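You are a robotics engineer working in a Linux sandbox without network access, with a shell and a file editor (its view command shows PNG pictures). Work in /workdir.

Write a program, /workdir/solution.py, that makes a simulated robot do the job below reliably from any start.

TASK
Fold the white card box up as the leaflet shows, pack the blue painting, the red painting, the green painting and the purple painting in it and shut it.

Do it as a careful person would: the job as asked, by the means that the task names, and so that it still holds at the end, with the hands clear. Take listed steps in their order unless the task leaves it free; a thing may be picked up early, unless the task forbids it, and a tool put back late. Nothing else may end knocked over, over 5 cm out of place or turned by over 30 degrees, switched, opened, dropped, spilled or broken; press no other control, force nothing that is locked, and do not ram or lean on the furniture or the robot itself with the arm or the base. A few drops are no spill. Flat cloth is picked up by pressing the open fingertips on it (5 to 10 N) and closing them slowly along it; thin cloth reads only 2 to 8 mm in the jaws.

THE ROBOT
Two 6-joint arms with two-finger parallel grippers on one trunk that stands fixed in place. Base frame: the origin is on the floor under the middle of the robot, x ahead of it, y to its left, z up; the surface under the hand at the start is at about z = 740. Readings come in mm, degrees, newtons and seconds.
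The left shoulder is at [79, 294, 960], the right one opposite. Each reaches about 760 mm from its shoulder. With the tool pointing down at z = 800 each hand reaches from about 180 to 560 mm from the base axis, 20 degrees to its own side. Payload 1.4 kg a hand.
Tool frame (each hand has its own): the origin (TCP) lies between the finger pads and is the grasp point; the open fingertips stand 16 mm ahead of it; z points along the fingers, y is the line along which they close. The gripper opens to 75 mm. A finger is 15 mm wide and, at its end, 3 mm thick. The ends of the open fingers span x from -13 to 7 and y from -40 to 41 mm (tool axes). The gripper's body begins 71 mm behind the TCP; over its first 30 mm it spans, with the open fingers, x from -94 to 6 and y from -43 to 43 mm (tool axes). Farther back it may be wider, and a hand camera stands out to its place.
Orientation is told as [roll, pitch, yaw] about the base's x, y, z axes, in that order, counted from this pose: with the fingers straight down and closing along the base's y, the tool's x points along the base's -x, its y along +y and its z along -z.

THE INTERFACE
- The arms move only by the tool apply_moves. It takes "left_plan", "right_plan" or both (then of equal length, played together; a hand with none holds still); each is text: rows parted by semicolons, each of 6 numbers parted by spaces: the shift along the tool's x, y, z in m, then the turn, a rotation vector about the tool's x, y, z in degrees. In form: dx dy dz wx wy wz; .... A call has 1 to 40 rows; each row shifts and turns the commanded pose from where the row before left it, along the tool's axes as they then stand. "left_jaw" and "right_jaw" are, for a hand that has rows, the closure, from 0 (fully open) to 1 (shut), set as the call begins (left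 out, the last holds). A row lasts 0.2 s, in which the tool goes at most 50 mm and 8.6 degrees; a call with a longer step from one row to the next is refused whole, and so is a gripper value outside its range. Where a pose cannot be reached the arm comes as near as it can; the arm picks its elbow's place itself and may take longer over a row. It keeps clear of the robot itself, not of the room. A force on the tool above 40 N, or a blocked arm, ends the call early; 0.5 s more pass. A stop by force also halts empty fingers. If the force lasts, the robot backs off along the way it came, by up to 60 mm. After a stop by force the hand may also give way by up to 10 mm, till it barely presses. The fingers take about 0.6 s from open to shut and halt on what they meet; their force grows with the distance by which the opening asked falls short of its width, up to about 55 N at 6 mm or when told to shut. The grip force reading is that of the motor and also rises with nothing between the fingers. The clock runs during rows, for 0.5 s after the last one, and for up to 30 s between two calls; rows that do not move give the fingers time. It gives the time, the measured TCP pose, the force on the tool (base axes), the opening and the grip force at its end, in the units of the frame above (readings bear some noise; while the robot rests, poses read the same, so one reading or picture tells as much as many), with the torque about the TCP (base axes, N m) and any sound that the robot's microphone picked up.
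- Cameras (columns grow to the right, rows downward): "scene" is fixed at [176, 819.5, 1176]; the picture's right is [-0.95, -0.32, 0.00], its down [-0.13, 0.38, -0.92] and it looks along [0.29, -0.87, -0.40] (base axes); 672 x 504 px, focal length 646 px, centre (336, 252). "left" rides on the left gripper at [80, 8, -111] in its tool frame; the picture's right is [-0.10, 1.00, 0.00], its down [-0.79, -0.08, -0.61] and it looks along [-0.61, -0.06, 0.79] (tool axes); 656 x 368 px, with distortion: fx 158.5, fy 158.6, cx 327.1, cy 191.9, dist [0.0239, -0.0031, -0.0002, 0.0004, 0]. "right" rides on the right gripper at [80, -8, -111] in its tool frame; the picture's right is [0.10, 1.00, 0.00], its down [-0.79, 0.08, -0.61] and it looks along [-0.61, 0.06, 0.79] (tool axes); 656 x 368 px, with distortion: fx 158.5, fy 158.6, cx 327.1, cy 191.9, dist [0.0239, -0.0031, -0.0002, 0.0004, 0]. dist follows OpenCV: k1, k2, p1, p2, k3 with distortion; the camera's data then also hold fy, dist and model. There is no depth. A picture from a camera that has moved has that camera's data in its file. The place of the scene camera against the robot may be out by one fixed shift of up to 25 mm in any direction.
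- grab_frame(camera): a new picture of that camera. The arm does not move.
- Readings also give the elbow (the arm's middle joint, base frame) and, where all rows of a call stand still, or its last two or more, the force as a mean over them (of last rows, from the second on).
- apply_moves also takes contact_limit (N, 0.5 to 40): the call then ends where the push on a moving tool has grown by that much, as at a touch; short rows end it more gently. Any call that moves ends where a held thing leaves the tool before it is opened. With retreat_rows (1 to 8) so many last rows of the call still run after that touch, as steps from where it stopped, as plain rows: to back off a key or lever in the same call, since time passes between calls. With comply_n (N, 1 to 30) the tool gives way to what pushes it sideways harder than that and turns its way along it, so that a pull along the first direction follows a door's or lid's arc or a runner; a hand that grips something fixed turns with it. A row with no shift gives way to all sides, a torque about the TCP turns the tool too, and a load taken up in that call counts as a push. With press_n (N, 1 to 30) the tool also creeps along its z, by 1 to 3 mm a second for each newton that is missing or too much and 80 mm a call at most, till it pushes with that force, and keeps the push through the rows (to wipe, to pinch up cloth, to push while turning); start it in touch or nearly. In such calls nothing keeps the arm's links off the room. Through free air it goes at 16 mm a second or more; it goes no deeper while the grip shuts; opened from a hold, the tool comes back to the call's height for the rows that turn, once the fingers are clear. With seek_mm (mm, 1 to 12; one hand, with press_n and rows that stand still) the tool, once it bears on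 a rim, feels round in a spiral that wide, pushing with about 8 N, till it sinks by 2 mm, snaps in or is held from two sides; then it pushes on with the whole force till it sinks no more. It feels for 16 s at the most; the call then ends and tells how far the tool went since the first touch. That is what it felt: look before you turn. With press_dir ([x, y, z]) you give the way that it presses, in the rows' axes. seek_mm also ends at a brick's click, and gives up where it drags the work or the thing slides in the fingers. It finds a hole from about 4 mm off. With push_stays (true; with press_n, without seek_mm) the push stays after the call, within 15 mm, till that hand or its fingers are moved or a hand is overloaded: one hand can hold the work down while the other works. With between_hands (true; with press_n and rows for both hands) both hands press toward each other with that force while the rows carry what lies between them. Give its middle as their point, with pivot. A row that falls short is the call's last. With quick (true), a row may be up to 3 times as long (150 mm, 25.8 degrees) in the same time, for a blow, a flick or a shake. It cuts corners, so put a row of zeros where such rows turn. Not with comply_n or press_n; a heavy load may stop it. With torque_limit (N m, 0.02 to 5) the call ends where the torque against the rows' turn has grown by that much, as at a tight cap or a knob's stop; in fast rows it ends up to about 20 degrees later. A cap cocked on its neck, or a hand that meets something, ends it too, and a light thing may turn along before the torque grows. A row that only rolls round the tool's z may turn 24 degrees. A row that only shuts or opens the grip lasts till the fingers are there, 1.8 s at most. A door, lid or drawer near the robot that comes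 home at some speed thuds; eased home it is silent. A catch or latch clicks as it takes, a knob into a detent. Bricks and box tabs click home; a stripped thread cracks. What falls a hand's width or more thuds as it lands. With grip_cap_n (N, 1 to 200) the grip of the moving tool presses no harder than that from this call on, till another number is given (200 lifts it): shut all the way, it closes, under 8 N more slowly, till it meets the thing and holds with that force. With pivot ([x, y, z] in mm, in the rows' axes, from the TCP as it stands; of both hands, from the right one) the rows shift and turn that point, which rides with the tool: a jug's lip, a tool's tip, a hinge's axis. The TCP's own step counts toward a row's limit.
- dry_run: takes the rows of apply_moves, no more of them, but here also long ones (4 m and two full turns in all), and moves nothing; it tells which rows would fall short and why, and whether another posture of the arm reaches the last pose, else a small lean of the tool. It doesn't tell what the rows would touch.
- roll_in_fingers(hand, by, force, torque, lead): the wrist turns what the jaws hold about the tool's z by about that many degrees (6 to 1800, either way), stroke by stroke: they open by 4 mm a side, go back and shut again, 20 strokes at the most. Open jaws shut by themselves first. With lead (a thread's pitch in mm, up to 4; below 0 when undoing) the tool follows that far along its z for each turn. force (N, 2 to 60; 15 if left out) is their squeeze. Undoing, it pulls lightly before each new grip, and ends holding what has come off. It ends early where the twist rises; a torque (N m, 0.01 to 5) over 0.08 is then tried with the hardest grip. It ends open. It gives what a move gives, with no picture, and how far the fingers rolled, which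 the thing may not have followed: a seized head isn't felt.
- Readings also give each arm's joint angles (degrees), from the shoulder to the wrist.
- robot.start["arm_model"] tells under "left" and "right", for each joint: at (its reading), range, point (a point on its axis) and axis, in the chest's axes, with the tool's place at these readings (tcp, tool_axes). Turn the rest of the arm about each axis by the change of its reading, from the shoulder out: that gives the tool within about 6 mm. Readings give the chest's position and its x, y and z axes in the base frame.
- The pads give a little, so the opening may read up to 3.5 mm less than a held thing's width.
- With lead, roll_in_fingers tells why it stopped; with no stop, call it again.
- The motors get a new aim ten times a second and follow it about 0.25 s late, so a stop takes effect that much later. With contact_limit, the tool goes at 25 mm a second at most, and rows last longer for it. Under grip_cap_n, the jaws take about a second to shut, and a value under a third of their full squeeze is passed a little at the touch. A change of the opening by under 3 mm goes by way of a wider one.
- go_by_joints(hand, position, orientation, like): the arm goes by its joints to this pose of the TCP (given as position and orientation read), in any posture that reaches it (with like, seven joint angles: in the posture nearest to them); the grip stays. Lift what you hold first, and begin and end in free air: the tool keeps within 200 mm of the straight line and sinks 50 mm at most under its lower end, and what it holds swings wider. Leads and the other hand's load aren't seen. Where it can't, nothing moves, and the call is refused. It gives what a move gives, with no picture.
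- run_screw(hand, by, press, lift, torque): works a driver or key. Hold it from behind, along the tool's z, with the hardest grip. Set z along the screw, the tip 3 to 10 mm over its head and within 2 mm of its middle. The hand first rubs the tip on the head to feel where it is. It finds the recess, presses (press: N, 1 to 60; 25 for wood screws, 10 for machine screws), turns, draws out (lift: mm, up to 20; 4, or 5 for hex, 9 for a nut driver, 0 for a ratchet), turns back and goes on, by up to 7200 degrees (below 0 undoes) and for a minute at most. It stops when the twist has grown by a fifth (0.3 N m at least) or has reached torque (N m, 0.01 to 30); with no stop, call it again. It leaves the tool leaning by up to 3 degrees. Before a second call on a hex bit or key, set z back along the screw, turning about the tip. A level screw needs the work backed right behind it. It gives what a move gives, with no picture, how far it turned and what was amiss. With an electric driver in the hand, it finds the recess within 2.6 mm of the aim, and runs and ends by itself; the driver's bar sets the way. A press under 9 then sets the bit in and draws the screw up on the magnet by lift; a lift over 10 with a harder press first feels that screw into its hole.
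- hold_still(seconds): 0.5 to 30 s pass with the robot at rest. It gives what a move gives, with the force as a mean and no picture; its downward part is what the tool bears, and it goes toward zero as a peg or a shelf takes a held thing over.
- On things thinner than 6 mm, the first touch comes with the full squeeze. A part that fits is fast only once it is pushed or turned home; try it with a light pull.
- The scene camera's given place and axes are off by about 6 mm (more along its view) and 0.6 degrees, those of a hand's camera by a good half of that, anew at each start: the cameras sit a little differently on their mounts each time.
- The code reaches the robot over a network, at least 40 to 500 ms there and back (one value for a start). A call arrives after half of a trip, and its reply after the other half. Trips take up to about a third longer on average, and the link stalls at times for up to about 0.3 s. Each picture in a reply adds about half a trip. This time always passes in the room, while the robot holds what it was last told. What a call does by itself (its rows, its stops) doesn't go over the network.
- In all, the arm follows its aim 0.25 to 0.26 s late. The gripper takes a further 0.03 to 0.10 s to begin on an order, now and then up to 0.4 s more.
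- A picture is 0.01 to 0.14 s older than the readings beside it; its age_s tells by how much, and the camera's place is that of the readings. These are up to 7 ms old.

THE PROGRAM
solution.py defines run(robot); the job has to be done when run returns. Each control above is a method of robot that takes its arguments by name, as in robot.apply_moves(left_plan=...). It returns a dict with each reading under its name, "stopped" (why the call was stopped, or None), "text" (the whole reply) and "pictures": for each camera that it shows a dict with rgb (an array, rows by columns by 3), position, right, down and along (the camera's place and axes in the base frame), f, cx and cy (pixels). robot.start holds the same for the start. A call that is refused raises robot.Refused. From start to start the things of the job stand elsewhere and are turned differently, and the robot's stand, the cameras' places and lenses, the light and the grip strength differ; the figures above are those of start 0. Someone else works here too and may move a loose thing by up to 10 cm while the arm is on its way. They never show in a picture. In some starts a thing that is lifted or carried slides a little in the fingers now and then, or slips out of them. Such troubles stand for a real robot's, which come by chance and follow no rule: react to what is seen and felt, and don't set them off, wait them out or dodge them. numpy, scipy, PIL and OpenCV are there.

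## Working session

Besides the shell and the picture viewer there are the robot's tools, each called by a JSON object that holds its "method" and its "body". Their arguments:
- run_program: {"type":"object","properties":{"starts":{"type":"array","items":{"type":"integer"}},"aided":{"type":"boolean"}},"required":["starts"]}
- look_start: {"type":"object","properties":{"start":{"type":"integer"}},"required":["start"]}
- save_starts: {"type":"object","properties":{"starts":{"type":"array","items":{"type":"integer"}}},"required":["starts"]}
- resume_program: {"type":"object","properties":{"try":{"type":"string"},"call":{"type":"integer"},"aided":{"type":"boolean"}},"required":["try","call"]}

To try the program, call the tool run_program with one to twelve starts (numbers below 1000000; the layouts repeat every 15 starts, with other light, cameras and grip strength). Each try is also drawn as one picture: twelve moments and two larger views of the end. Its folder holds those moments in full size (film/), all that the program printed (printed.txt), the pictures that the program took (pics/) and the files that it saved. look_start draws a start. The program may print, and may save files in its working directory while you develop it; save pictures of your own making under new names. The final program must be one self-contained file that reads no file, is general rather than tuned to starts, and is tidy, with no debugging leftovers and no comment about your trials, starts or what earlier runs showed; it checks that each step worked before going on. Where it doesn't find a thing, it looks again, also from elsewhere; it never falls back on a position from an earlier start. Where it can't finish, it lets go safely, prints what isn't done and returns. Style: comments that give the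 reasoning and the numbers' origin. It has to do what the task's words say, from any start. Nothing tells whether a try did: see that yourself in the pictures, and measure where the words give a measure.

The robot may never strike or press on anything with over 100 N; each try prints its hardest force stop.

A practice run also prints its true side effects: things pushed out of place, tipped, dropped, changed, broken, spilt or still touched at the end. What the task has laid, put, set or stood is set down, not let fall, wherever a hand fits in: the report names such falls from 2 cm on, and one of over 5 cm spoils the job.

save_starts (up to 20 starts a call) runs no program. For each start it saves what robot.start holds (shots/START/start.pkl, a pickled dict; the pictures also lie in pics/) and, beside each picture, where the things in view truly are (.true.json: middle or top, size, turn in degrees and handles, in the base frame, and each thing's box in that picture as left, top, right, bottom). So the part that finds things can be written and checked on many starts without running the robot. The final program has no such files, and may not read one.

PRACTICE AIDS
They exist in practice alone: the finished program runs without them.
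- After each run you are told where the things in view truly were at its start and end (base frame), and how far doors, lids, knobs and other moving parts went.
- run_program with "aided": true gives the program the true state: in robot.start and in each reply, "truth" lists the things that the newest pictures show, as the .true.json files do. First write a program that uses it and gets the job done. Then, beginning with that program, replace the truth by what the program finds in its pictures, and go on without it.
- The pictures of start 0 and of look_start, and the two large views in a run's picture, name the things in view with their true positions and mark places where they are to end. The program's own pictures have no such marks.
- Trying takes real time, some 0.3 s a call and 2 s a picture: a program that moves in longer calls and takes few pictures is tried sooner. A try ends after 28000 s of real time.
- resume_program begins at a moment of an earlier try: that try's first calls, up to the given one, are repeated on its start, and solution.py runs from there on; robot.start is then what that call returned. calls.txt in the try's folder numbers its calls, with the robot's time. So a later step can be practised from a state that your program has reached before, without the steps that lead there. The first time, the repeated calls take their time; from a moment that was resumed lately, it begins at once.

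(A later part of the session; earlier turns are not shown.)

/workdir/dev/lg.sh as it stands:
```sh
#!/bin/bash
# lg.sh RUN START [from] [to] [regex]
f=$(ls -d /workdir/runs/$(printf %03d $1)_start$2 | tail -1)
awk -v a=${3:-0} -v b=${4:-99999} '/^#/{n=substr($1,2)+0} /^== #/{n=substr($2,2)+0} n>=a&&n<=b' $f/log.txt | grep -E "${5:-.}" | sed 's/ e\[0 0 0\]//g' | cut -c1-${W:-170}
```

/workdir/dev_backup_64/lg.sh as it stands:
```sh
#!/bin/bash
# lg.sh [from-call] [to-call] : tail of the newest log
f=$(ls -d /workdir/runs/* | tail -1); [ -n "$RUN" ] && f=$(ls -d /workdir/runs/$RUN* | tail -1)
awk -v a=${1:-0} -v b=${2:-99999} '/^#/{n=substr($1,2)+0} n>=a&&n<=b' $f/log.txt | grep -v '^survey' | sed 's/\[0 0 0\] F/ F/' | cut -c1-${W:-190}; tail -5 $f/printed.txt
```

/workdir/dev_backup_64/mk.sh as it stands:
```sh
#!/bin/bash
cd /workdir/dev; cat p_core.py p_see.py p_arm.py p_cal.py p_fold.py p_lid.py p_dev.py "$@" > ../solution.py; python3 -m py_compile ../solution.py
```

```bash
cd /workdir; dev/lg.sh 66 3 30 135 | cut -c1-130
```

```text
#30 calibrate r[387 141 796] e[-1 1 -4] F[3 5 0] w75 
#32 calibrate r[436 125 811] e[0 1 0] F[0 1 0] w75 
CAL 13 [1.2 3. 1.1 1. 1.5 1. 1.9 0.9 4.8 1.6 0.9 1.3 7.1] [457.3 102.2] -101.39
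#34 calibrate r[501 129 824] e[4 2 4] F[2 3 0] w75 
CAL 14 [1.2 3. 1.1 1. 1.5 1. 1.9 0.6 4.6 1.3 1.3 1.5 7.5 2.4] [457.3 102. ] -101.4
#36 calibrate r[290 -382 921] e[-1 -2 1] F[2 0 0] w75 
#37 calibrate l[449 111 880] e[-1 0 -1] F[-4 1 -1] w75 
CAL 15 [1. 3.1 1.1 1. 1.7 0.8 1.8 0.6 0.4 0.9 0.9 1.2 1.2 1.5 1.3] [457.9 103.6] -101.2
#40 LOOK 352 0.86 d1.3 1.7s move 0.7 err [10.7 -1.9] -0.3
== DONE find_box #40
#42 PAINT green 0.70 [499 382 740] -12 err [13. -1.] 0
#42 PAINT blue 0.50 [214 -473 740] 78 err [-180. -813.] -7
#42 PAINT blue 0.66 [524 -506 740] 60 err [130. -846.] -25
#42 PAINT red 0.58 [435 -154 740] 92 err [11. -1.] 5
#42 PAINT red 0.66 [476 -488 740] 64 err [52. -335.] -23
#42 PAINT purple 0.65 [577 -124 740] -82 err [12. 1.] 0
== #42 t83 cpu17 shift_painting:purple
#43 shift_painti r[201 163 59] e[-1 1 5] F[-1 1 1] w72 l[-238 -217 181] e[-1 1 1] F[0 0 0] w75 
#44 PAINT purple 0.87 [576 -126 740] 98 err [11. -1.] 0
#45 shift_painti r[202 161 25] e[0 0 -1] F[0 -3 1] w72 
#46 shift_painti r[202 161 6] e[0 0 1] F[1 0 1] w72 
#47 shift_painti r[201 160 3] e[0 -1 -1] F[1 -2 0] w46 
#48 shift_painti r[203 157 19] e[1 -3 -7] F[1 -3 -1] w46 purple(562 -125 764 y-82 t1)
#49 shift_painti r[478 -34 25] e[-1 1 -2] F[-1 2 -2] w46 purple(323 -359 769 y0 t1)
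#50 shift_painti r[479 -34 4] e[0 1 -1] F[-1 0 4] w46 purple(323 -360 748 y0 t0)
#51 shift_painti r[479 -34 5] e[0 1 1] F[0 0 -1] w60 
#52 shift_painti r[479 -35 60] F[-1 0 -1] w60 
#53 PAINT purple 0.78 [330 -360 740] 0 err [7. 0.] 0
== DONE make_room #53
== #53 t113 cpu18 drag:430,0,-90
#54 drag:430,0,- r[80 2 61] e[-1 0 2] F[0 0 1] w0 l[-82 0 59] e[-1 -1 1] F[0 0 0] w0 
#56 LOOK 381 0.99 d0.7 0.1s move 0.4 err [11. -1.6] -0.3
#57 drag:430,0,- r[80 0 8] e[1 0 1] F[1 0 0] w0 l[-79 -1 7] e[1 -1 0] F[0 0 0] w0 
#58 drag:430,0,- r[82 -1 3] e[2 0 0] F[2 -2 8] w0 l[-78 -3 3] e[1 -3 0] F[-1 -3 8] w0 
#59 drag:430,0,- r[180 10 3] e[-4 3 0] F[-3 2 5] w0 l[21 -20 2] e[-7 3 0] F[-3 2 3] w0 box(423 21 741 y-90 t0)
#60 drag:430,0,- r[78 -3 60] e[-3 -3 -2] F[0 1 -1] w0 l[-83 2 63] e[-5 3 0] F[0 -1 0] w0 
#62 LOOK 393 0.98 d0.7 0.1s move 20.2 err [9.9 -1.6] -0.6
== #62 t130 cpu19 crack:sideR
 hold right [122 0 3] axis [0. 0. -10.] x [-8. -7. 0.] walls 50 hardest 40 room 42
#63 crack:sideR l[-121 -1 55] e[0 -1 1] F[0 -1 -1] w45 r[120 -1 62] e[-1 0 -2] F[-1 -1 1] w0 
#65 LOOK 415 0.97 d0.8 0.1s move 1.5 err [11.2 -1. ] -0.6
#66 crack:sideR r[121 -2 7] e[-1 0 1] F[0 0 1] w0 
#67 crack:sideR r[122 -1 4] e[0 0 1] F[1 -2 22] w0 
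#68 crack:sideR l[-121 -2 7] e[0 -1 -1] F[-1 -1 0] w45 
#69 crack:sideR l[-121 -3 3] e[0 -2 -1] F[-1 -2 5] w45 
#70 crack:sideR l[-111 -3 3] e[1 -2 0] F[-5 -2 4] w46 
#71 crack:sideR l[-111 -4 3] e[1 -2 0] F[-8 -2 2] w46 
#72 crack:sideR l[-111 -4 8] e[1 -3 -3] F[-9 0 -2] w46 sideR=1 box(422 20 744 y-90 t1)
#73 crack:sideR l[-108 -4 41] e[0 -3 -1] F[-8 0 -2] w46 sideL=2 sideR=9 back=2 box(422 19 757 y-90 t9)
#74 crack:sideR l[-102 -4 68] e[0 -3 -2] F[-8 -1 0] w46 sideL=4 sideR=16 back=4 wingR=2 box(422 17 767 y-90 t16)
#75 crack:sideR l[-91 -4 96] e[0 -3 -2] F[-9 1 1] w46 sideR=23 back=6 box(422 13 778 y-90 t23)
#76 crack:sideR l[-77 -4 123] e[-1 -3 -4] F[-8 -3 3] w46 sideL=6 sideR=30 back=8 box(422 7 789 y-90 t31)
#77 crack:sideR l[-121 -3 53] e[1 -1 2] F[0 2 -2] w45 front=1 sideL=1 sideR=3 back=0 box(422 20 746 y-90 t3)
#78 crack:sideR r[122 -1 21] e[-1 1 -1] F[-1 -1 0] w0 sideR=8 box(422 20 742 y-90 t0)
#79 crack:sideR r[121 -2 73] e[-1 -1 0] F[-1 2 -1] w0 
#81 LOOK 416 0.98 d0.8 0.1s move 1.4 err [10.1 -1. ] -0.5
== #81 t166 cpu21 crack:sideL
 hold left [-122 0 3] axis [0. 0. -10.] x [-1. -10. 0.] walls 50 hardest 40 room 37
#82 crack:sideL r[123 1 53] e[0 0 -1] F[0 1 1] w45 l[-122 0 63] e[1 0 0] F[0 0 1] w0 
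#84 LOOK 407 0.99 d0.7 0.1s move 1.2 err [10.3 -1.7] -0.6
#85 crack:sideL l[-123 -1 5] e[0 -1 -1] F[0 1 1] w0 
#86 crack:sideL l[-122 -1 4] e[0 0 1] F[-1 -1 23] w0 sideL=-0
#87 crack:sideL r[121 0 19] e[0 0 11] F[1 -1 6] w45 
#88 crack:sideL r[121 1 18] e[0 1 15] F[2 -2 10] w45 
#89 crack:sideL r[117 0 18] e[5 0 15] F[7 -2 10] w46 
#90 crack:sideL r[64 10 18] e[-47 10 15] F[1 -2 1] w45 
#91 crack:sideL r[60 8 24] e[-52 8 13] F[0 0 -1] w45 
#92 crack:sideL r[58 0 36] e[-1 1 1] F[2 -1 -1] w45 
#93 crack:sideL l[-123 -1 22] e[0 0 -1] F[0 -1 -1] w0 
#94 crack:sideL l[-123 -1 74] e[-1 0 1] F[-1 0 -1] w0 
!! Trying again, as the card slipped off the fingertip.
== #94 t192 cpu22 recover
#95 recover l[-123 0 75] e[0 1 1] F[1 0 0] w14 r[57 1 36] e[-1 1 0] F[1 -2 1] w59 
#96 recover l[-124 -1 119] e[-1 -1 -1] F[-2 -3 -1] w14 r[65 -2 102] e[-1 -1 -3] F[0 -1 -1] w59 
#98 LOOK 423 0.97 d0.8 0.1s move 1.1 err [10.3 -0.9] -0.5
== #98 t196 cpu22 crack:sideL
 hold left [-122 0 3] axis [0. 0. -10.] x [-1. -10. 0.] walls 50 hardest 40 room 37
#99 crack:sideL r[120 0 53] e[-2 0 -1] F[1 -3 0] w45 l[-122 0 62] e[1 0 -1] F[-2 -2 0] w0 
#101 LOOK 398 0.97 d0.7 0.1s move 1.2 err [11.2 -1.7] -0.5
#102 crack:sideL l[-123 -1 6] F[0 -1 1] w0 
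#103 crack:sideL l[-123 -1 4] e[-1 0 1] F[0 0 23] w0 
#104 crack:sideL r[120 -1 19] e[-1 0 11] F[0 0 5] w45 
#105 crack:sideL r[120 -1 19] e[-1 0 16] F[0 0 10] w45 
#106 crack:sideL r[118 -2 18] e[5 -1 15] F[6 -2 10] w46 
#107 crack:sideL r[67 6 21] e[-45 7 18] F[0 -2 0] w45 
#108 crack:sideL r[60 7 24] e[-51 8 14] F[1 0 0] w45 
#109 crack:sideL r[59 -1 37] F[1 -2 1] w45 
#110 crack:sideL l[-123 -1 21] e[0 1 -2] F[0 0 -1] w0 
#111 crack:sideL l[-123 0 73] e[-1 1 0] F[-1 0 0] w0 
!! Trying again, as the card slipped off the fingertip.
== #111 t223 cpu23 recover
#112 recover l[-123 1 74] e[0 0 1] F[0 -1 0] w14 r[59 0 37] e[0 1 1] F[-1 0 0] w59 
#113 recover l[-124 2 121] e[0 1 1] F[-1 -2 0] w14 r[67 -3 104] e[-1 -1 -2] F[-1 1 0] w59 
#115 LOOK 428 0.98 d0.8 0.1s move 1.0 err [10.4 -1.2] -0.5
== #115 t226 cpu24 crack:sideL
 hold left [-122 0 3] axis [0. 0. -10.] x [-1. -10. 0.] walls 50 hardest 40 room 37
#116 crack:sideL r[120 1 54] e[-1 1 1] F[0 -1 0] w45 l[-123 0 64] e[0 -1 1] F[0 0 1] w0 
#118 LOOK 407 0.99 d0.7 0.1s move 1.0 err [10.6 -1.9] -0.6
#119 crack:sideL l[-121 -1 6] e[1 -1 0] F[-1 0 1] w0 
#120 crack:sideL l[-121 -1 4] e[1 0 1] F[-1 0 25] w0 
#121 crack:sideL r[121 -1 19] e[0 -1 10] F[0 0 6] w45 
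#122 crack:sideL r[121 -1 18] e[0 -1 15] F[1 -1 10] w45 
#123 crack:sideL r[118 -2 18] e[6 -2 15] F[7 -3 11] w46 
#124 crack:sideL r[62 9 14] e[-50 9 11] F[0 -2 0] w45 
#125 crack:sideL r[59 7 21] e[-52 6 10] F[-1 1 -1] w45 
#126 crack:sideL r[58 2 35] e[-1 2 2] F[0 0 0] w45 
#127 crack:sideL l[-122 0 22] e[1 1 0] F[0 1 -1] w0 
#128 crack:sideL l[-121 2 74] e[1 2 1] F[1 3 0] w0 
!! Trying again, as the card slipped off the fingertip.
== #128 t253 cpu25 recover
#129 recover l[-122 2 74] e[-1 0 0] F[-2 -2 0] w14 r[57 3 35] e[0 2 1] F[0 -1 0] w59 
#130 recover l[-122 3 120] e[-1 1 0] F[0 0 -1] w14 r[67 0 100] e[1 0 -3] F[-1 0 -1] w59 
#132 LOOK 431 0.98 d0.8 0.1s move 1.5 err [10.8 -0.8] -0.5
== #132 t256 cpu25 crack:sideL
 hold left [-122 0 3] axis [0. 0. -10.] x [-1. -10. 0.] walls 50 hardest 40 room 37
#133 crack:sideL r[121 0 53] F[0 -1 1] w45 l[-123 1 64] e[0 1 1] F[0 0 1] w0 
#135 LOOK 410 0.99 d0.7 0.1s move 1.0 err [11.1 -1.7] -0.5
```

```bash
cd /workdir; wc -l dev/p_*.py; cat dev/mk.sh dev/lg.sh
```

```text
   325 dev/p_arm.py
    81 dev/p_cal.py
   137 dev/p_core.py
   128 dev/p_dev.py
    49 dev/p_devmove.py
   475 dev/p_fold.py
   165 dev/p_job.py
   106 dev/p_lid.py
    33 dev/p_paint.py
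    44 dev/p_script.py
   409 dev/p_see.py
  1952 total
#!/bin/bash
# mk.sh [python lines]: dev build; mk.sh final: plain build
cd /workdir/dev; cat p_core.py p_see.py p_paint.py p_arm.py p_cal.py p_fold.py p_lid.py p_job.py > ../solution.py
if [ "$1" != final ]; then cat p_dev.py >> ../solution.py; for l in "$@"; do echo "$l" >> ../solution.py; done; fi; python3 -m py_compile ../solution.py
#!/bin/bash
# lg.sh RUN START [from] [to] [regex]
f=$(ls -d /workdir/runs/$(printf %03d $1)_start$2 | tail -1)
awk -v a=${3:-0} -v b=${4:-99999} '/^#/{n=substr($1,2)+0} /^== #/{n=substr($2,2)+0} n>=a&&n<=b' $f/log.txt | grep -E "${5:-.}" | sed 's/ e\[0 0 0\]//g' | cut -c1-${W:-170}
```

```bash
cd /workdir/dev; cat p_core.py p_arm.py
```

```text
import collections
import functools
import itertools

import numpy as np
import cv2
from scipy.optimize import least_squares
from scipy.spatial import ConvexHull
from scipy.spatial.distance import cdist
from scipy.spatial.transform import Rotation as Ro

HANDS = ('left', 'right')
TABLE = 740.0
X, Y, Z = np.eye(3)


def rot(axis, deg):
    axis = np.asarray(axis, float)
    return cv2.Rodrigues(axis / np.linalg.norm(axis) * np.radians(deg))[0]


def rotvec(R):
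    return np.degrees(Ro.from_matrix(R).as_rotvec())


def tf(R=None, p=None):
    T = np.eye(4)
    if R is not None:
        T[:3, :3] = R
    if p is not None:
        T[:3, 3] = p
    return T


def inv(T):
    return tf(T[:3, :3].T, -T[:3, :3].T @ T[:3, 3])


def ap(T, P):
    return np.asarray(P, float) @ T[:3, :3].T + T[:3, 3]


def about(axis, deg, point):
    R = rot(axis, deg)
    point = np.asarray(point, float)
    return tf(R, point - R @ point)


def shifted(T, d):
    return tf(T[:3, :3], T[:3, 3] + np.asarray(d, float))


def blend(A, B, t):
    w = Ro.from_matrix(A[:3, :3].T @ B[:3, :3]).as_rotvec()
    return tf(A[:3, :3] @ cv2.Rodrigues(w * t)[0], A[:3, 3] * (1 - t) + B[:3, 3] * t)


def wrap(a):
    return (a + 180.0) % 360.0 - 180.0


DOWN = np.diag([-1.0, 1.0, -1.0])
SIGN = {'left': -1.0, 'right': 1.0}
HOME = np.array([[0.0, 0, 1], [0, 1, 0], [-1, 0, 0]])
LIMITS = np.array([[-148, 173], [-88, 118], [2, 175], [-88, 88], [2, 178], [-118, 118.0]])
UPPER, FORE, WRIST = 264.0, np.array([245.0, 60.0]), 74.0
TIP = 15.5
WRIST_TO_TIP = np.array([44.0, 0.0, 166.3 + TIP])


def arm_base(hand):
    return np.array([60.0, -300.0 * SIGN[hand], 960.0])


def link_frames(hand, q):
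    """The frames of upper arm, forearm, the two wrist links and the fingertips, for six joint angles."""
    s = SIGN[hand]
    R1 = rot(Z, s * q[0])
    R2 = R1 @ rot(Y, q[1])
    R3 = R2 @ rot(Y, q[2] - 90)
    R4 = R3 @ rot(Y, q[3])
    R5 = R4 @ rot(Z, -s * (q[4] - 90))
    R = R5 @ rot(X, s * q[5]) @ HOME
    shoulder = arm_base(hand) + R1 @ [20, 0, 0]
    elbow = shoulder + R2 @ [0, 0, UPPER]
    fourth = elbow + R3 @ [FORE[0], 0, FORE[1]]
    wrist = fourth + R4 @ [WRIST, 0, 0]
    return np.array([tf(R2, shoulder), tf(R3, elbow), tf(R4, fourth), tf(R5, wrist), tf(R, wrist + R @ WRIST_TO_TIP)])


def forward(hand, q):
    """The fingertips' pose, and each joint's point and axis."""
    s, F = SIGN[hand], link_frames(hand, q)
    across = F[0, :3, 1]
    return F[4], np.array([arm_base(hand), *F[[0, 1, 2, 3, 3], :3, 3]]), np.array([s * Z, across, across, across, -s * F[2, :3, 2], s * F[3, :3, 0]])


def inverse(hand, T):
    """Joint angles (elbow up) for a tool pose, and the least room (degrees) left to a joint's end."""
    s = SIGN[hand]
    w = T[:3, 3] - T[:3, :3] @ WRIST_TO_TIP - arm_base(hand)
    yaw = np.degrees(np.arctan2(w[1], w[0]))
    M = rot(Z, -yaw) @ T[:3, :3] @ HOME.T
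    side = np.degrees(np.arcsin(np.clip(M[1, 0], -1, 1)))
    pitch = np.degrees(np.arctan2(-M[2, 0], M[0, 0]))
    if pitch < -90:
        pitch += 360
    roll = np.degrees(np.arctan2(-M[1, 2], M[1, 1]))
    r = np.hypot(w[0], w[1]) - 20 - WRIST * np.cos(np.radians(pitch))
    h = w[2] + WRIST * np.sin(np.radians(pitch))
    d, fore = np.hypot(r, h), np.hypot(*FORE)
    bend = np.degrees(np.arccos(np.clip((d * d - UPPER ** 2 - fore ** 2) / (2 * UPPER * fore), -1, 1)))
    lean = np.degrees(np.arctan2(r, h) - np.arctan2(fore * np.sin(np.radians(bend)), UPPER + fore * np.cos(np.radians(bend))))
    elbow = bend + np.degrees(np.arctan2(FORE[1], FORE[0]))
    q = np.array([s * yaw, lean, elbow, pitch - lean - elbow + 90, 90 - s * side, s * roll])
    room = min((q - LIMITS[:, 0]).min(), (LIMITS[:, 1] - q).min(), bend - 15 - max(0, d - UPPER - fore))
    return q, room


def read_pose(reply, hand):
    R = Ro.from_euler('xyz', reply[hand + '_orientation'], degrees=True).as_matrix() @ DOWN
    return tf(R, reply[hand + '_position'] + TIP * R[:, 2])


def tool(p, yaw=0.0, pitch=0.0, roll=0.0):
    """pitch > 0: fingers point forward (away from the camera's side); roll > 0: fingers point to the left."""
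    return tf(rot(Z, yaw) @ rot(Y, -pitch) @ rot(X, roll) @ DOWN, p)


def hand_parts(gap):
    """Points on the outline of each finger, of the gripper's body and of its camera."""
    fingers = [[(x, side * (gap / 2 + t * (3 + 0.3 * d)), -d) for d in (0, 8, 16, 24, 32, 40, 45, 50, 55, 70) for t in (0, 1)
                for x in np.linspace(max(-95, -6 - d - 2.3 * max(0, d - 40)), 6, 2 + d // 7)] for side in (-1, 1)]
    body = [(x, y, z) for x in range(-94, 7, 20) for y in (-50, 0, 50) for z in (-62, -87, -117, -150, -200)]
    camera = [(x, y, z) for x in (70, 105) for y in (-20, 20) for z in (-100, -135)]
    return [np.array(part, float) for part in (*fingers, body, camera)]


# ---------------------------------------------------------------- the arms

STIFFNESS = np.array([80, 80, 80, 10, 10, 10]) * np.pi / 180
DEAD_BAND = np.array([0.28, 0.68, 0.55, 0.38, 0.4, 0.38])
BACKLASH = np.array([0.125, 0.03, 0.02, 0.03, 0.04, 0.03])
SAG = np.array([0, 0.04, 0.1, 0.4, 0.5, 0.5])
PLAY = np.array([0, 0, 0, 0.06, 0.06, 0.06])


class Trouble(Exception):
    """A step of the job did not work."""


class Moved(Exception):
    """A thing is not where it was when the step was planned."""


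def jacobian(hand, q):
    T, points, axes = forward(hand, q)
    return np.vstack([np.cross(axes, T[:3, 3] - points).T * np.pi / 180, axes.T])


def weight_torque(hand, q):
    T, P, A = forward(hand, q)
    masses = np.array([0, 1.5, 1.0, 0.45, 0.4, 0.8])
    centres = np.array([P[0], (P[1] + P[2]) / 2, (P[2] + P[3]) / 2, (P[3] + P[4]) / 2, P[4], ap(T, [-35, 0, -105])])
    lever = np.cumsum((masses[:, None] * centres)[::-1], 0)[::-1] - np.cumsum(masses[::-1])[::-1, None] * P
    return -9.81e-3 * (A[:, 0] * lever[:, 1] - A[:, 1] * lever[:, 0])


class Arm:
    """What is known of one arm: its calibration, what it was told and where it has got to."""

    def __init__(self, hand, start):
        self.hand = hand
        self.errors = np.zeros(12)
        self.told = read_pose(start, hand)
        view = View(start['pictures'][hand])
        self.mount, self.tint = inv(self.told) @ view.pose, view.tint
        self.band, self.bias, self.trim = DEAD_BAND.copy(), np.zeros(6), np.zeros(6)
        self.way, self.slack, self.push = np.zeros(6), np.zeros(6), np.zeros(6)
        self.q = inverse(hand, self.told)[0]
        self.read(start)
        self.aim, self.sure = self.q.copy(), True

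    def read(self, reply):
        q = inverse(self.hand, read_pose(reply, self.hand))[0]
        self.slack = np.clip(self.slack + (q - self.q) / 0.25, -1, 1)
        self.q = q
        self.force = np.array(reply[self.hand + '_wrist_force'], float)
        self.torque = np.array(reply[self.hand + '_torque'], float)
        self.width = reply[self.hand + '_gripper_width']

    def halt(self, moved):
        """After a stop the controller may aim at the measured pose; the force reading tells whether it does."""
        lag = inverse(self.hand, self.told)[0] - self.q
        felt = self.effort(self.q, -np.r_[self.force, 1000 * self.torque]) / STIFFNESS
        if moved or np.linalg.norm((lag - felt) * STIFFNESS) > np.linalg.norm(felt * STIFFNESS) + 1:
            self.told, self.aim = forward(self.hand, self.q + felt * (np.linalg.norm(self.force) > 6))[0], self.q.copy()
            self.push, self.trim = np.zeros(6), np.zeros(6)
        self.sure = False

    def effort(self, q, push):
        """The joint torques that make the fingertips exert a force (N) and a moment (N mm)."""
        J = jacobian(self.hand, q)
        return J[:3].T @ push[:3] * (0.18 / np.pi) + J[3:].T @ push[3:] / 1000

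    def give(self, q, slack, effort):
        torque = weight_torque(self.hand, q) - effort
        return SAG * torque + PLAY * np.tanh(torque / 0.1) - BACKLASH * slack

    def stand(self, errors):
        base = tf(None, arm_base(self.hand))
        return nudge(base, errors[6:]) @ inv(base)

    def model(self, links, errors):
        return self.stand(errors) @ forward(self.hand, links + errors[:6])[0]

    @property
    def links(self):
        lag = inverse(self.hand, self.told)[0] - self.q - self.bias
        return self.q + self.give(self.q, self.slack, STIFFNESS * (lag - np.clip(lag, -self.band, self.band)))

    @property
    def pose(self):
        return self.model(self.links, self.errors)

    @property
    def goal(self):
        return self.model(self.aim + self.give(self.aim, self.way, self.effort(self.aim, self.push)), self.errors)

    def joints(self, G, push=np.zeros(6)):
        """The joint readings at which the fingertips truly are at G, and the room left to the joints' ends."""
        q, room = inverse(self.hand, inv(self.stand(self.errors)) @ G)
        q = q - self.errors[:6]
        q = q - self.give(q, self.way, self.effort(q, push))
        return q, min(room, (q - LIMITS[:, 0]).min(), (LIMITS[:, 1] - q).min())

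    def room(self, G):
        """Degrees to spare at G; 3 mm from the trunk count as one."""
        q, room = self.joints(G)
        return min(room, trunk_room(self.hand, q) / 3 - 3)

    def bearable(self, q, push, stuck=False):
        """The push, cut down to what the controller lets pass, if need be with the arm `stuck` where it is.

        It calls the arm blocked once the command lies 80 mm (50 mm and 4 mm a newton under load, 150 mm at most) or 28 degrees of a joint beyond it.
        """
        share = np.linspace(0, 1, 41)
        turn = share[:, None] * self.effort(q, push) / STIFFNESS + stuck * (q - self.q)
        lag = np.linalg.norm(turn @ jacobian(self.hand, q)[:3].T, axis=1)
        fits = (lag < np.clip(30 + 4 * share * np.linalg.norm(push[:3]), 62, 128) + 8 * stuck) & (np.abs(turn).max(1) < 25)
        return push * share[fits].max(initial=0)

    def hardest(self, G):
        return self.bearable(self.joints(G)[0], np.r_[40 * Z, 0, 0, 0])[2]

    def order(self, q, push):
        """The pose to command so that the joints come to rest at q while the fingertips exert `push`."""
        free = q + self.effort(q, push) / STIFFNESS
        self.way = np.clip(self.way + (free - self.aim - self.effort(self.aim, self.push) / STIFFNESS) / 0.12, -1, 1)
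        self.aim, self.push = q, push
        q = np.clip(free + self.band * self.way + self.bias + self.trim, LIMITS[:, 0] + 1.5, LIMITS[:, 1] - 1.5)
        q[2] = max(q[2], 24.0)
        return forward(self.hand, q)[0]

    def learn(self):
        """After a long free move, what is left of the error tunes the friction and weight terms."""
        error = np.clip(self.aim - self.q + self.trim, -0.6, 0.6)
        self.band = np.clip(self.band + 0.12 * error * self.way, 0.6 * DEAD_BAND, 1.6 * DEAD_BAND)
        self.bias = np.clip(self.bias + 0.2 * error, -0.8, 0.8)


def row(A, B):
    D = inv(A @ tf(None, -TIP * Z)) @ B @ tf(None, -TIP * Z)
    return D[:3, 3], rotvec(D[:3, :3])


# Balls (link, x, y, z, radius) that cover an arm with the margin that its controller keeps, as dry_run tells it.
BALLS = np.array([(0, 0, 0, 264, 50), (0, 0, 0, 204, 52), (1, 16, 0, 60, 80), (1, 120, 0, 60, 28), (1, 175, 0, 60, 30), (1, 229, 0, 62, 45),
                  (1, 252, 0, 62, 45), (2, 22, 0, 0, 42), (2, 84, 0, 46, 25), (2, 55, 0, 71, 30), (3, -10, 0, 5, 29), (3, 5, 0, 72, 30),
                  (4, -45, 0, -164, 30), (4, -45, 0, -110, 40), (4, 82, 0, -128, 26), (4, 43, 0, -140, 12), (4, -45, 0, -60, 25)]
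                 + [(4, x, side * y, z, r) for side in (1, -1) for x, y, z, r in ((3, 55, -76, 10), (-45, 52, -80, 13), (-85, 53, -76, 12), (-15, 36, -20, 15))], float)


def balls(hand, q):
    F = link_frames(hand, q)[BALLS[:, 0].astype(int)]
    return np.einsum('kij,kj->ki', F[:, :3, :3], BALLS[:, 1:4]) + F[:, :3, 3]


def apart(joints):
    """The least room between the two arms at these joint angles."""
    return (cdist(*(balls(hand, joints[hand]) for hand in HANDS)) - BALLS[:, 4] - BALLS[:, 4:]).min()


def trunk_room(hand, q):
    """The room between an arm and the robot's pedestal, which is guarded out to x = 160, |y| = 250, z = 870."""
    P = balls(hand, q)
    beyond = np.c_[P[:, 0], np.abs(P[:, 1]), P[:, 2]] - [160, 250, 870]
    return (np.linalg.norm(np.maximum(beyond, 0), axis=1) + np.minimum(beyond.max(1), 0) - BALLS[:, 4]).min()


def hand_room(T, gap, panels):
    """How far the hand at T stays from these panels."""
    P, least = ap(T, np.vstack(hand_parts(gap))), 50.0
    for into, low, high in panels:
        Q = ap(into, P)
        least = min(least, np.linalg.norm(Q - np.clip(Q, low, high), axis=1).min())
    return least


def waypoint(w):
    """A pose, or a pose with a force or with a force and a moment, as (pose, push)."""
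    return (w[0], np.r_[w[1], 0, 0, 0][:6]) if isinstance(w, tuple) else (w, np.zeros(6))


def other(hand):
    return HANDS[1 - HANDS.index(hand)]


HEIGHTS = TABLE + np.array([75, 110, 150, 190, 220])
PARK = {hand: tool([290, -380 * SIGN[hand], 920], 30 * SIGN[hand]) for hand in HANDS}


class Rig:
    """Both arms, moved in true poses of the point between their fingertips."""

    def __init__(self, robot):
        self.robot = robot
        self.arms = {hand: Arm(hand, robot.start) for hand in HANDS}
        self.heard = ''

    def __getitem__(self, hand):
        return self.arms[hand]

    def play(self, plans, jaws=None, **options):
        """Runs lists of (joint angles, push), one for each row."""
        count = max(len(plan) for plan in plans.values())
        orders = {h: [self[h].told] + [self[h].order(*plan[min(i, len(plan) - 1)]) for i in range(count)] for h, plan in plans.items()}
        steps = []
        for i in range(count):
            n = int(np.ceil(max(max(np.linalg.norm(d) / 48, np.linalg.norm(w) / 8.3, 1e-6) for d, w in (row(*o[i:i + 2]) for o in orders.values()))))
            steps += [{h: blend(o[i], o[i + 1], (k + 1) / n) for h, o in orders.items()} for k in range(n)]
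        for first in range(0, len(steps), 40):
            call = dict(options)
            for hand in plans:
                poses = [self[hand].told] + [step[hand] for step in steps[first:first + 40]]
                call[hand + '_plan'] = ';'.join('%.6f %.6f %.6f %.4f %.4f %.4f' % (*d / 1000, *w) for d, w in map(row, poses, poses[1:]))
                if jaws and hand in jaws:
                    call[hand + '_jaw'] = float(np.clip(1 - jaws[hand] / 75.0, 0, 1))
            reply = self.robot.apply_moves(**call)
            self.heard += reply['text']
            for hand, arm in self.arms.items():
                arm.told = steps[first:first + 40][-1].get(hand, arm.told)
                arm.read(reply)
            if reply['stopped'] or 'out of reach' in reply['text']:
                for hand, arm in self.arms.items():
                    arm.halt(hand in plans)
                raise Trouble(reply['stopped'] or 'a place is out of reach')

    def move(self, paths, jaws=None, mm=10.0, deg=5.0, rest=0, **options):
        """Straight lines through each hand's waypoints: poses, or pairs of a pose and the push there."""
        paths = {h: [waypoint(w) for w in (p if isinstance(p, list) else [p])] for h, p in paths.items()}
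        plans = {h: [] for h in paths}
        here = {h: (self[h].goal, self[h].push) for h in paths}
        for i in range(max(len(p) for p in paths.values())):
            there = {h: p[min(i, len(p) - 1)] for h, p in paths.items()}
            n = int(np.ceil(max(max(np.linalg.norm(there[h][0][:3, 3] - here[h][0][:3, 3]) / mm, 1e-6,
                                    np.linalg.norm(rotvec(here[h][0][:3, :3].T @ there[h][0][:3, :3])) / deg,
                                    np.linalg.norm(there[h][1][:3] - here[h][1][:3]) / 2.5) for h in paths)))
            for h in paths:
                for t in np.arange(1, n + 1) / n:
                    push = here[h][1] * (1 - t) + there[h][1] * t
                    q, room = self[h].joints(blend(here[h][0], there[h][0], t), push)
                    if room < -4:
                        raise Trouble('a place is out of the %s arm\'s reach' % h)
                    plans[h].append((q, self[h].bearable(q, push)))
            here = there
        self.play({h: plan + plan[-1:] * rest for h, plan in plans.items()}, jaws, **options)

    def lifted(self, hand, T, height):
        return T if T[2, 3] >= height else self.reachable(hand, shifted(T, Z * (height - T[2, 3])), room=0)

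    def crossing(self, at, goals, over, count):
        """The joint angles at which the hands cross from `at` to the goals, no lower than `over`."""
        ends = [{h: self[h].joints(self.lifted(h, T, over))[0] for h, T in poses.items()} for poses in (at, {**at, **goals})]
        return [{h: ends[0][h] * (1 - t) + ends[1][h] * t for h in at} for t in np.linspace(0, 1, count)]

    def travel(self, goals, jaws=None, panels=()):
        """Flies the hands over the standing panels: together, in turn, or with one parked first, whichever keeps them apart."""
        def gap(stages):
            at, least = {h: self[h].goal for h in HANDS}, np.inf
            for stage in stages:
                least = min(least, *(apart(q) + 25 * abs(k / 6 - 1) ** 3 for k, q in enumerate(self.crossing(at, stage, HEIGHTS[0], 13))))
                at.update(stage)
            return least

        def clears(stage, over):
            way = self.crossing({h: self[h].goal for h in stage}, stage, over, 11)
            return all(hand_room(self[h].model(q[h], self[h].errors), 75, panels) > 18 for q in way for h in stage)
        final = {**{h: self[h].goal for h in HANDS}, **goals}
        ways = [[goals]] + [[{h: goals[h]} for h in order if h in goals] for order in (HANDS, HANDS[::-1])]
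        ways += [[{a: PARK[a]}, {b: final[b]}, {a: final[a]}] for a, b in (HANDS, HANDS[::-1])]
        for stage in max(ways, key=lambda stages: min(gap(stages), 30) - len(stages)):
            over = next((over for over in HEIGHTS if clears(stage, over)), HEIGHTS[-1])
            self.fly(stage, {h: w for h, w in (jaws or {}).items() if h in stage}, over)

    def fly(self, goals, jaws=None, over=None):
        """Through free air by the joints; with `over`, by way of that height above both ends."""
        legs = {}
        for hand, G in goals.items():
            arm = self[hand]
            arm.trim = np.zeros(6)
            ends = [arm.goal, G]
            if over:
                ends[1:1] = [self.lifted(hand, T, over) for T in ends]
            legs[hand] = [arm.aim] + [arm.joints(T)[0] for T in ends[1:]]
            if arm.joints(G)[1] < -4:
                raise Trouble('a place is out of the %s arm\'s reach' % hand)
        plans = {hand: [] for hand in goals}
        for i in range(3 if over else 1):
            n = int(np.ceil(max(np.max(np.abs(leg[i + 1] - leg[i]) / [4, 4, 5, 7, 7, 8]) for leg in legs.values()))) + 1
            for hand, leg in legs.items():
                ease = [1 - (1 - t) ** 1.4 if i == (2 if over else 0) else t for t in np.arange(1, n + 1) / n]
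                plans[hand] += [(leg[i] + (leg[i + 1] - leg[i]) * t, np.zeros(6)) for t in ease]
        self.play(plans, jaws)
        for hand in goals:
            arm = self[hand]
            if not arm.sure:
                turn = Ro.from_matrix(arm.told[:3, :3] @ DOWN).as_euler('xyz', degrees=True)
                arm.read(self.robot.go_by_joints(hand=hand, position=ap(arm.told, -TIP * Z).tolist(), orientation=turn.tolist()))
                arm.sure = True
            arm.learn()

    def settle(self, *hands, within=1.0, tries=4):
        """Works off the error that friction has left, in free air."""
        for _ in range(tries):
            off = [h for h in hands if np.linalg.norm(self[h].pose[:3, 3] - self[h].goal[:3, 3]) > within]
            if not off:
                break
            for hand in off:
                arm = self[hand]
                error = arm.aim - arm.q
                wrong = np.abs(error) * np.linalg.norm(jacobian(hand, arm.q)[:3], axis=0) > 0.45 * within
                turned = wrong & (error * arm.way < 0)
                arm.trim = np.clip(arm.trim + np.where(turned, -0.25 * arm.band * np.sign(error), 0.8 * error * wrong), -1.5, 1.5)
                arm.way = np.where(wrong, np.sign(error), arm.way)
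            self.play({h: [(self[h].aim, self[h].push)] for h in off})

    def look(self, hand):
        picture, arm = self.robot.grab_frame(camera=hand)['pictures'][hand], self[hand]
        return View(picture, arm.tint, arm.pose @ arm.mount, [(each.pose, each.width) for each in self.arms.values()])

    def reachable(self, hand, G, beside=None, room=5):
        """G, drawn toward the arm and leant outward until the joints have room, and so has the other arm if it is at `beside`."""
        arm, out = self[hand], (G[:3, 3] - arm_base(hand)) * [1, 1, 0]
        out /= np.linalg.norm(out)
        for k in range(30):
            T = shifted(about(np.cross(out, Z), min(2.0 * k, 40), G[:3, 3]) @ G, -3.0 * k * out)
            q, spare = arm.joints(T)
            if spare >= room and (beside is None or apart({hand: q, other(hand): self[other(hand)].joints(beside)[0]}) > 20):
                return T
        return G
```

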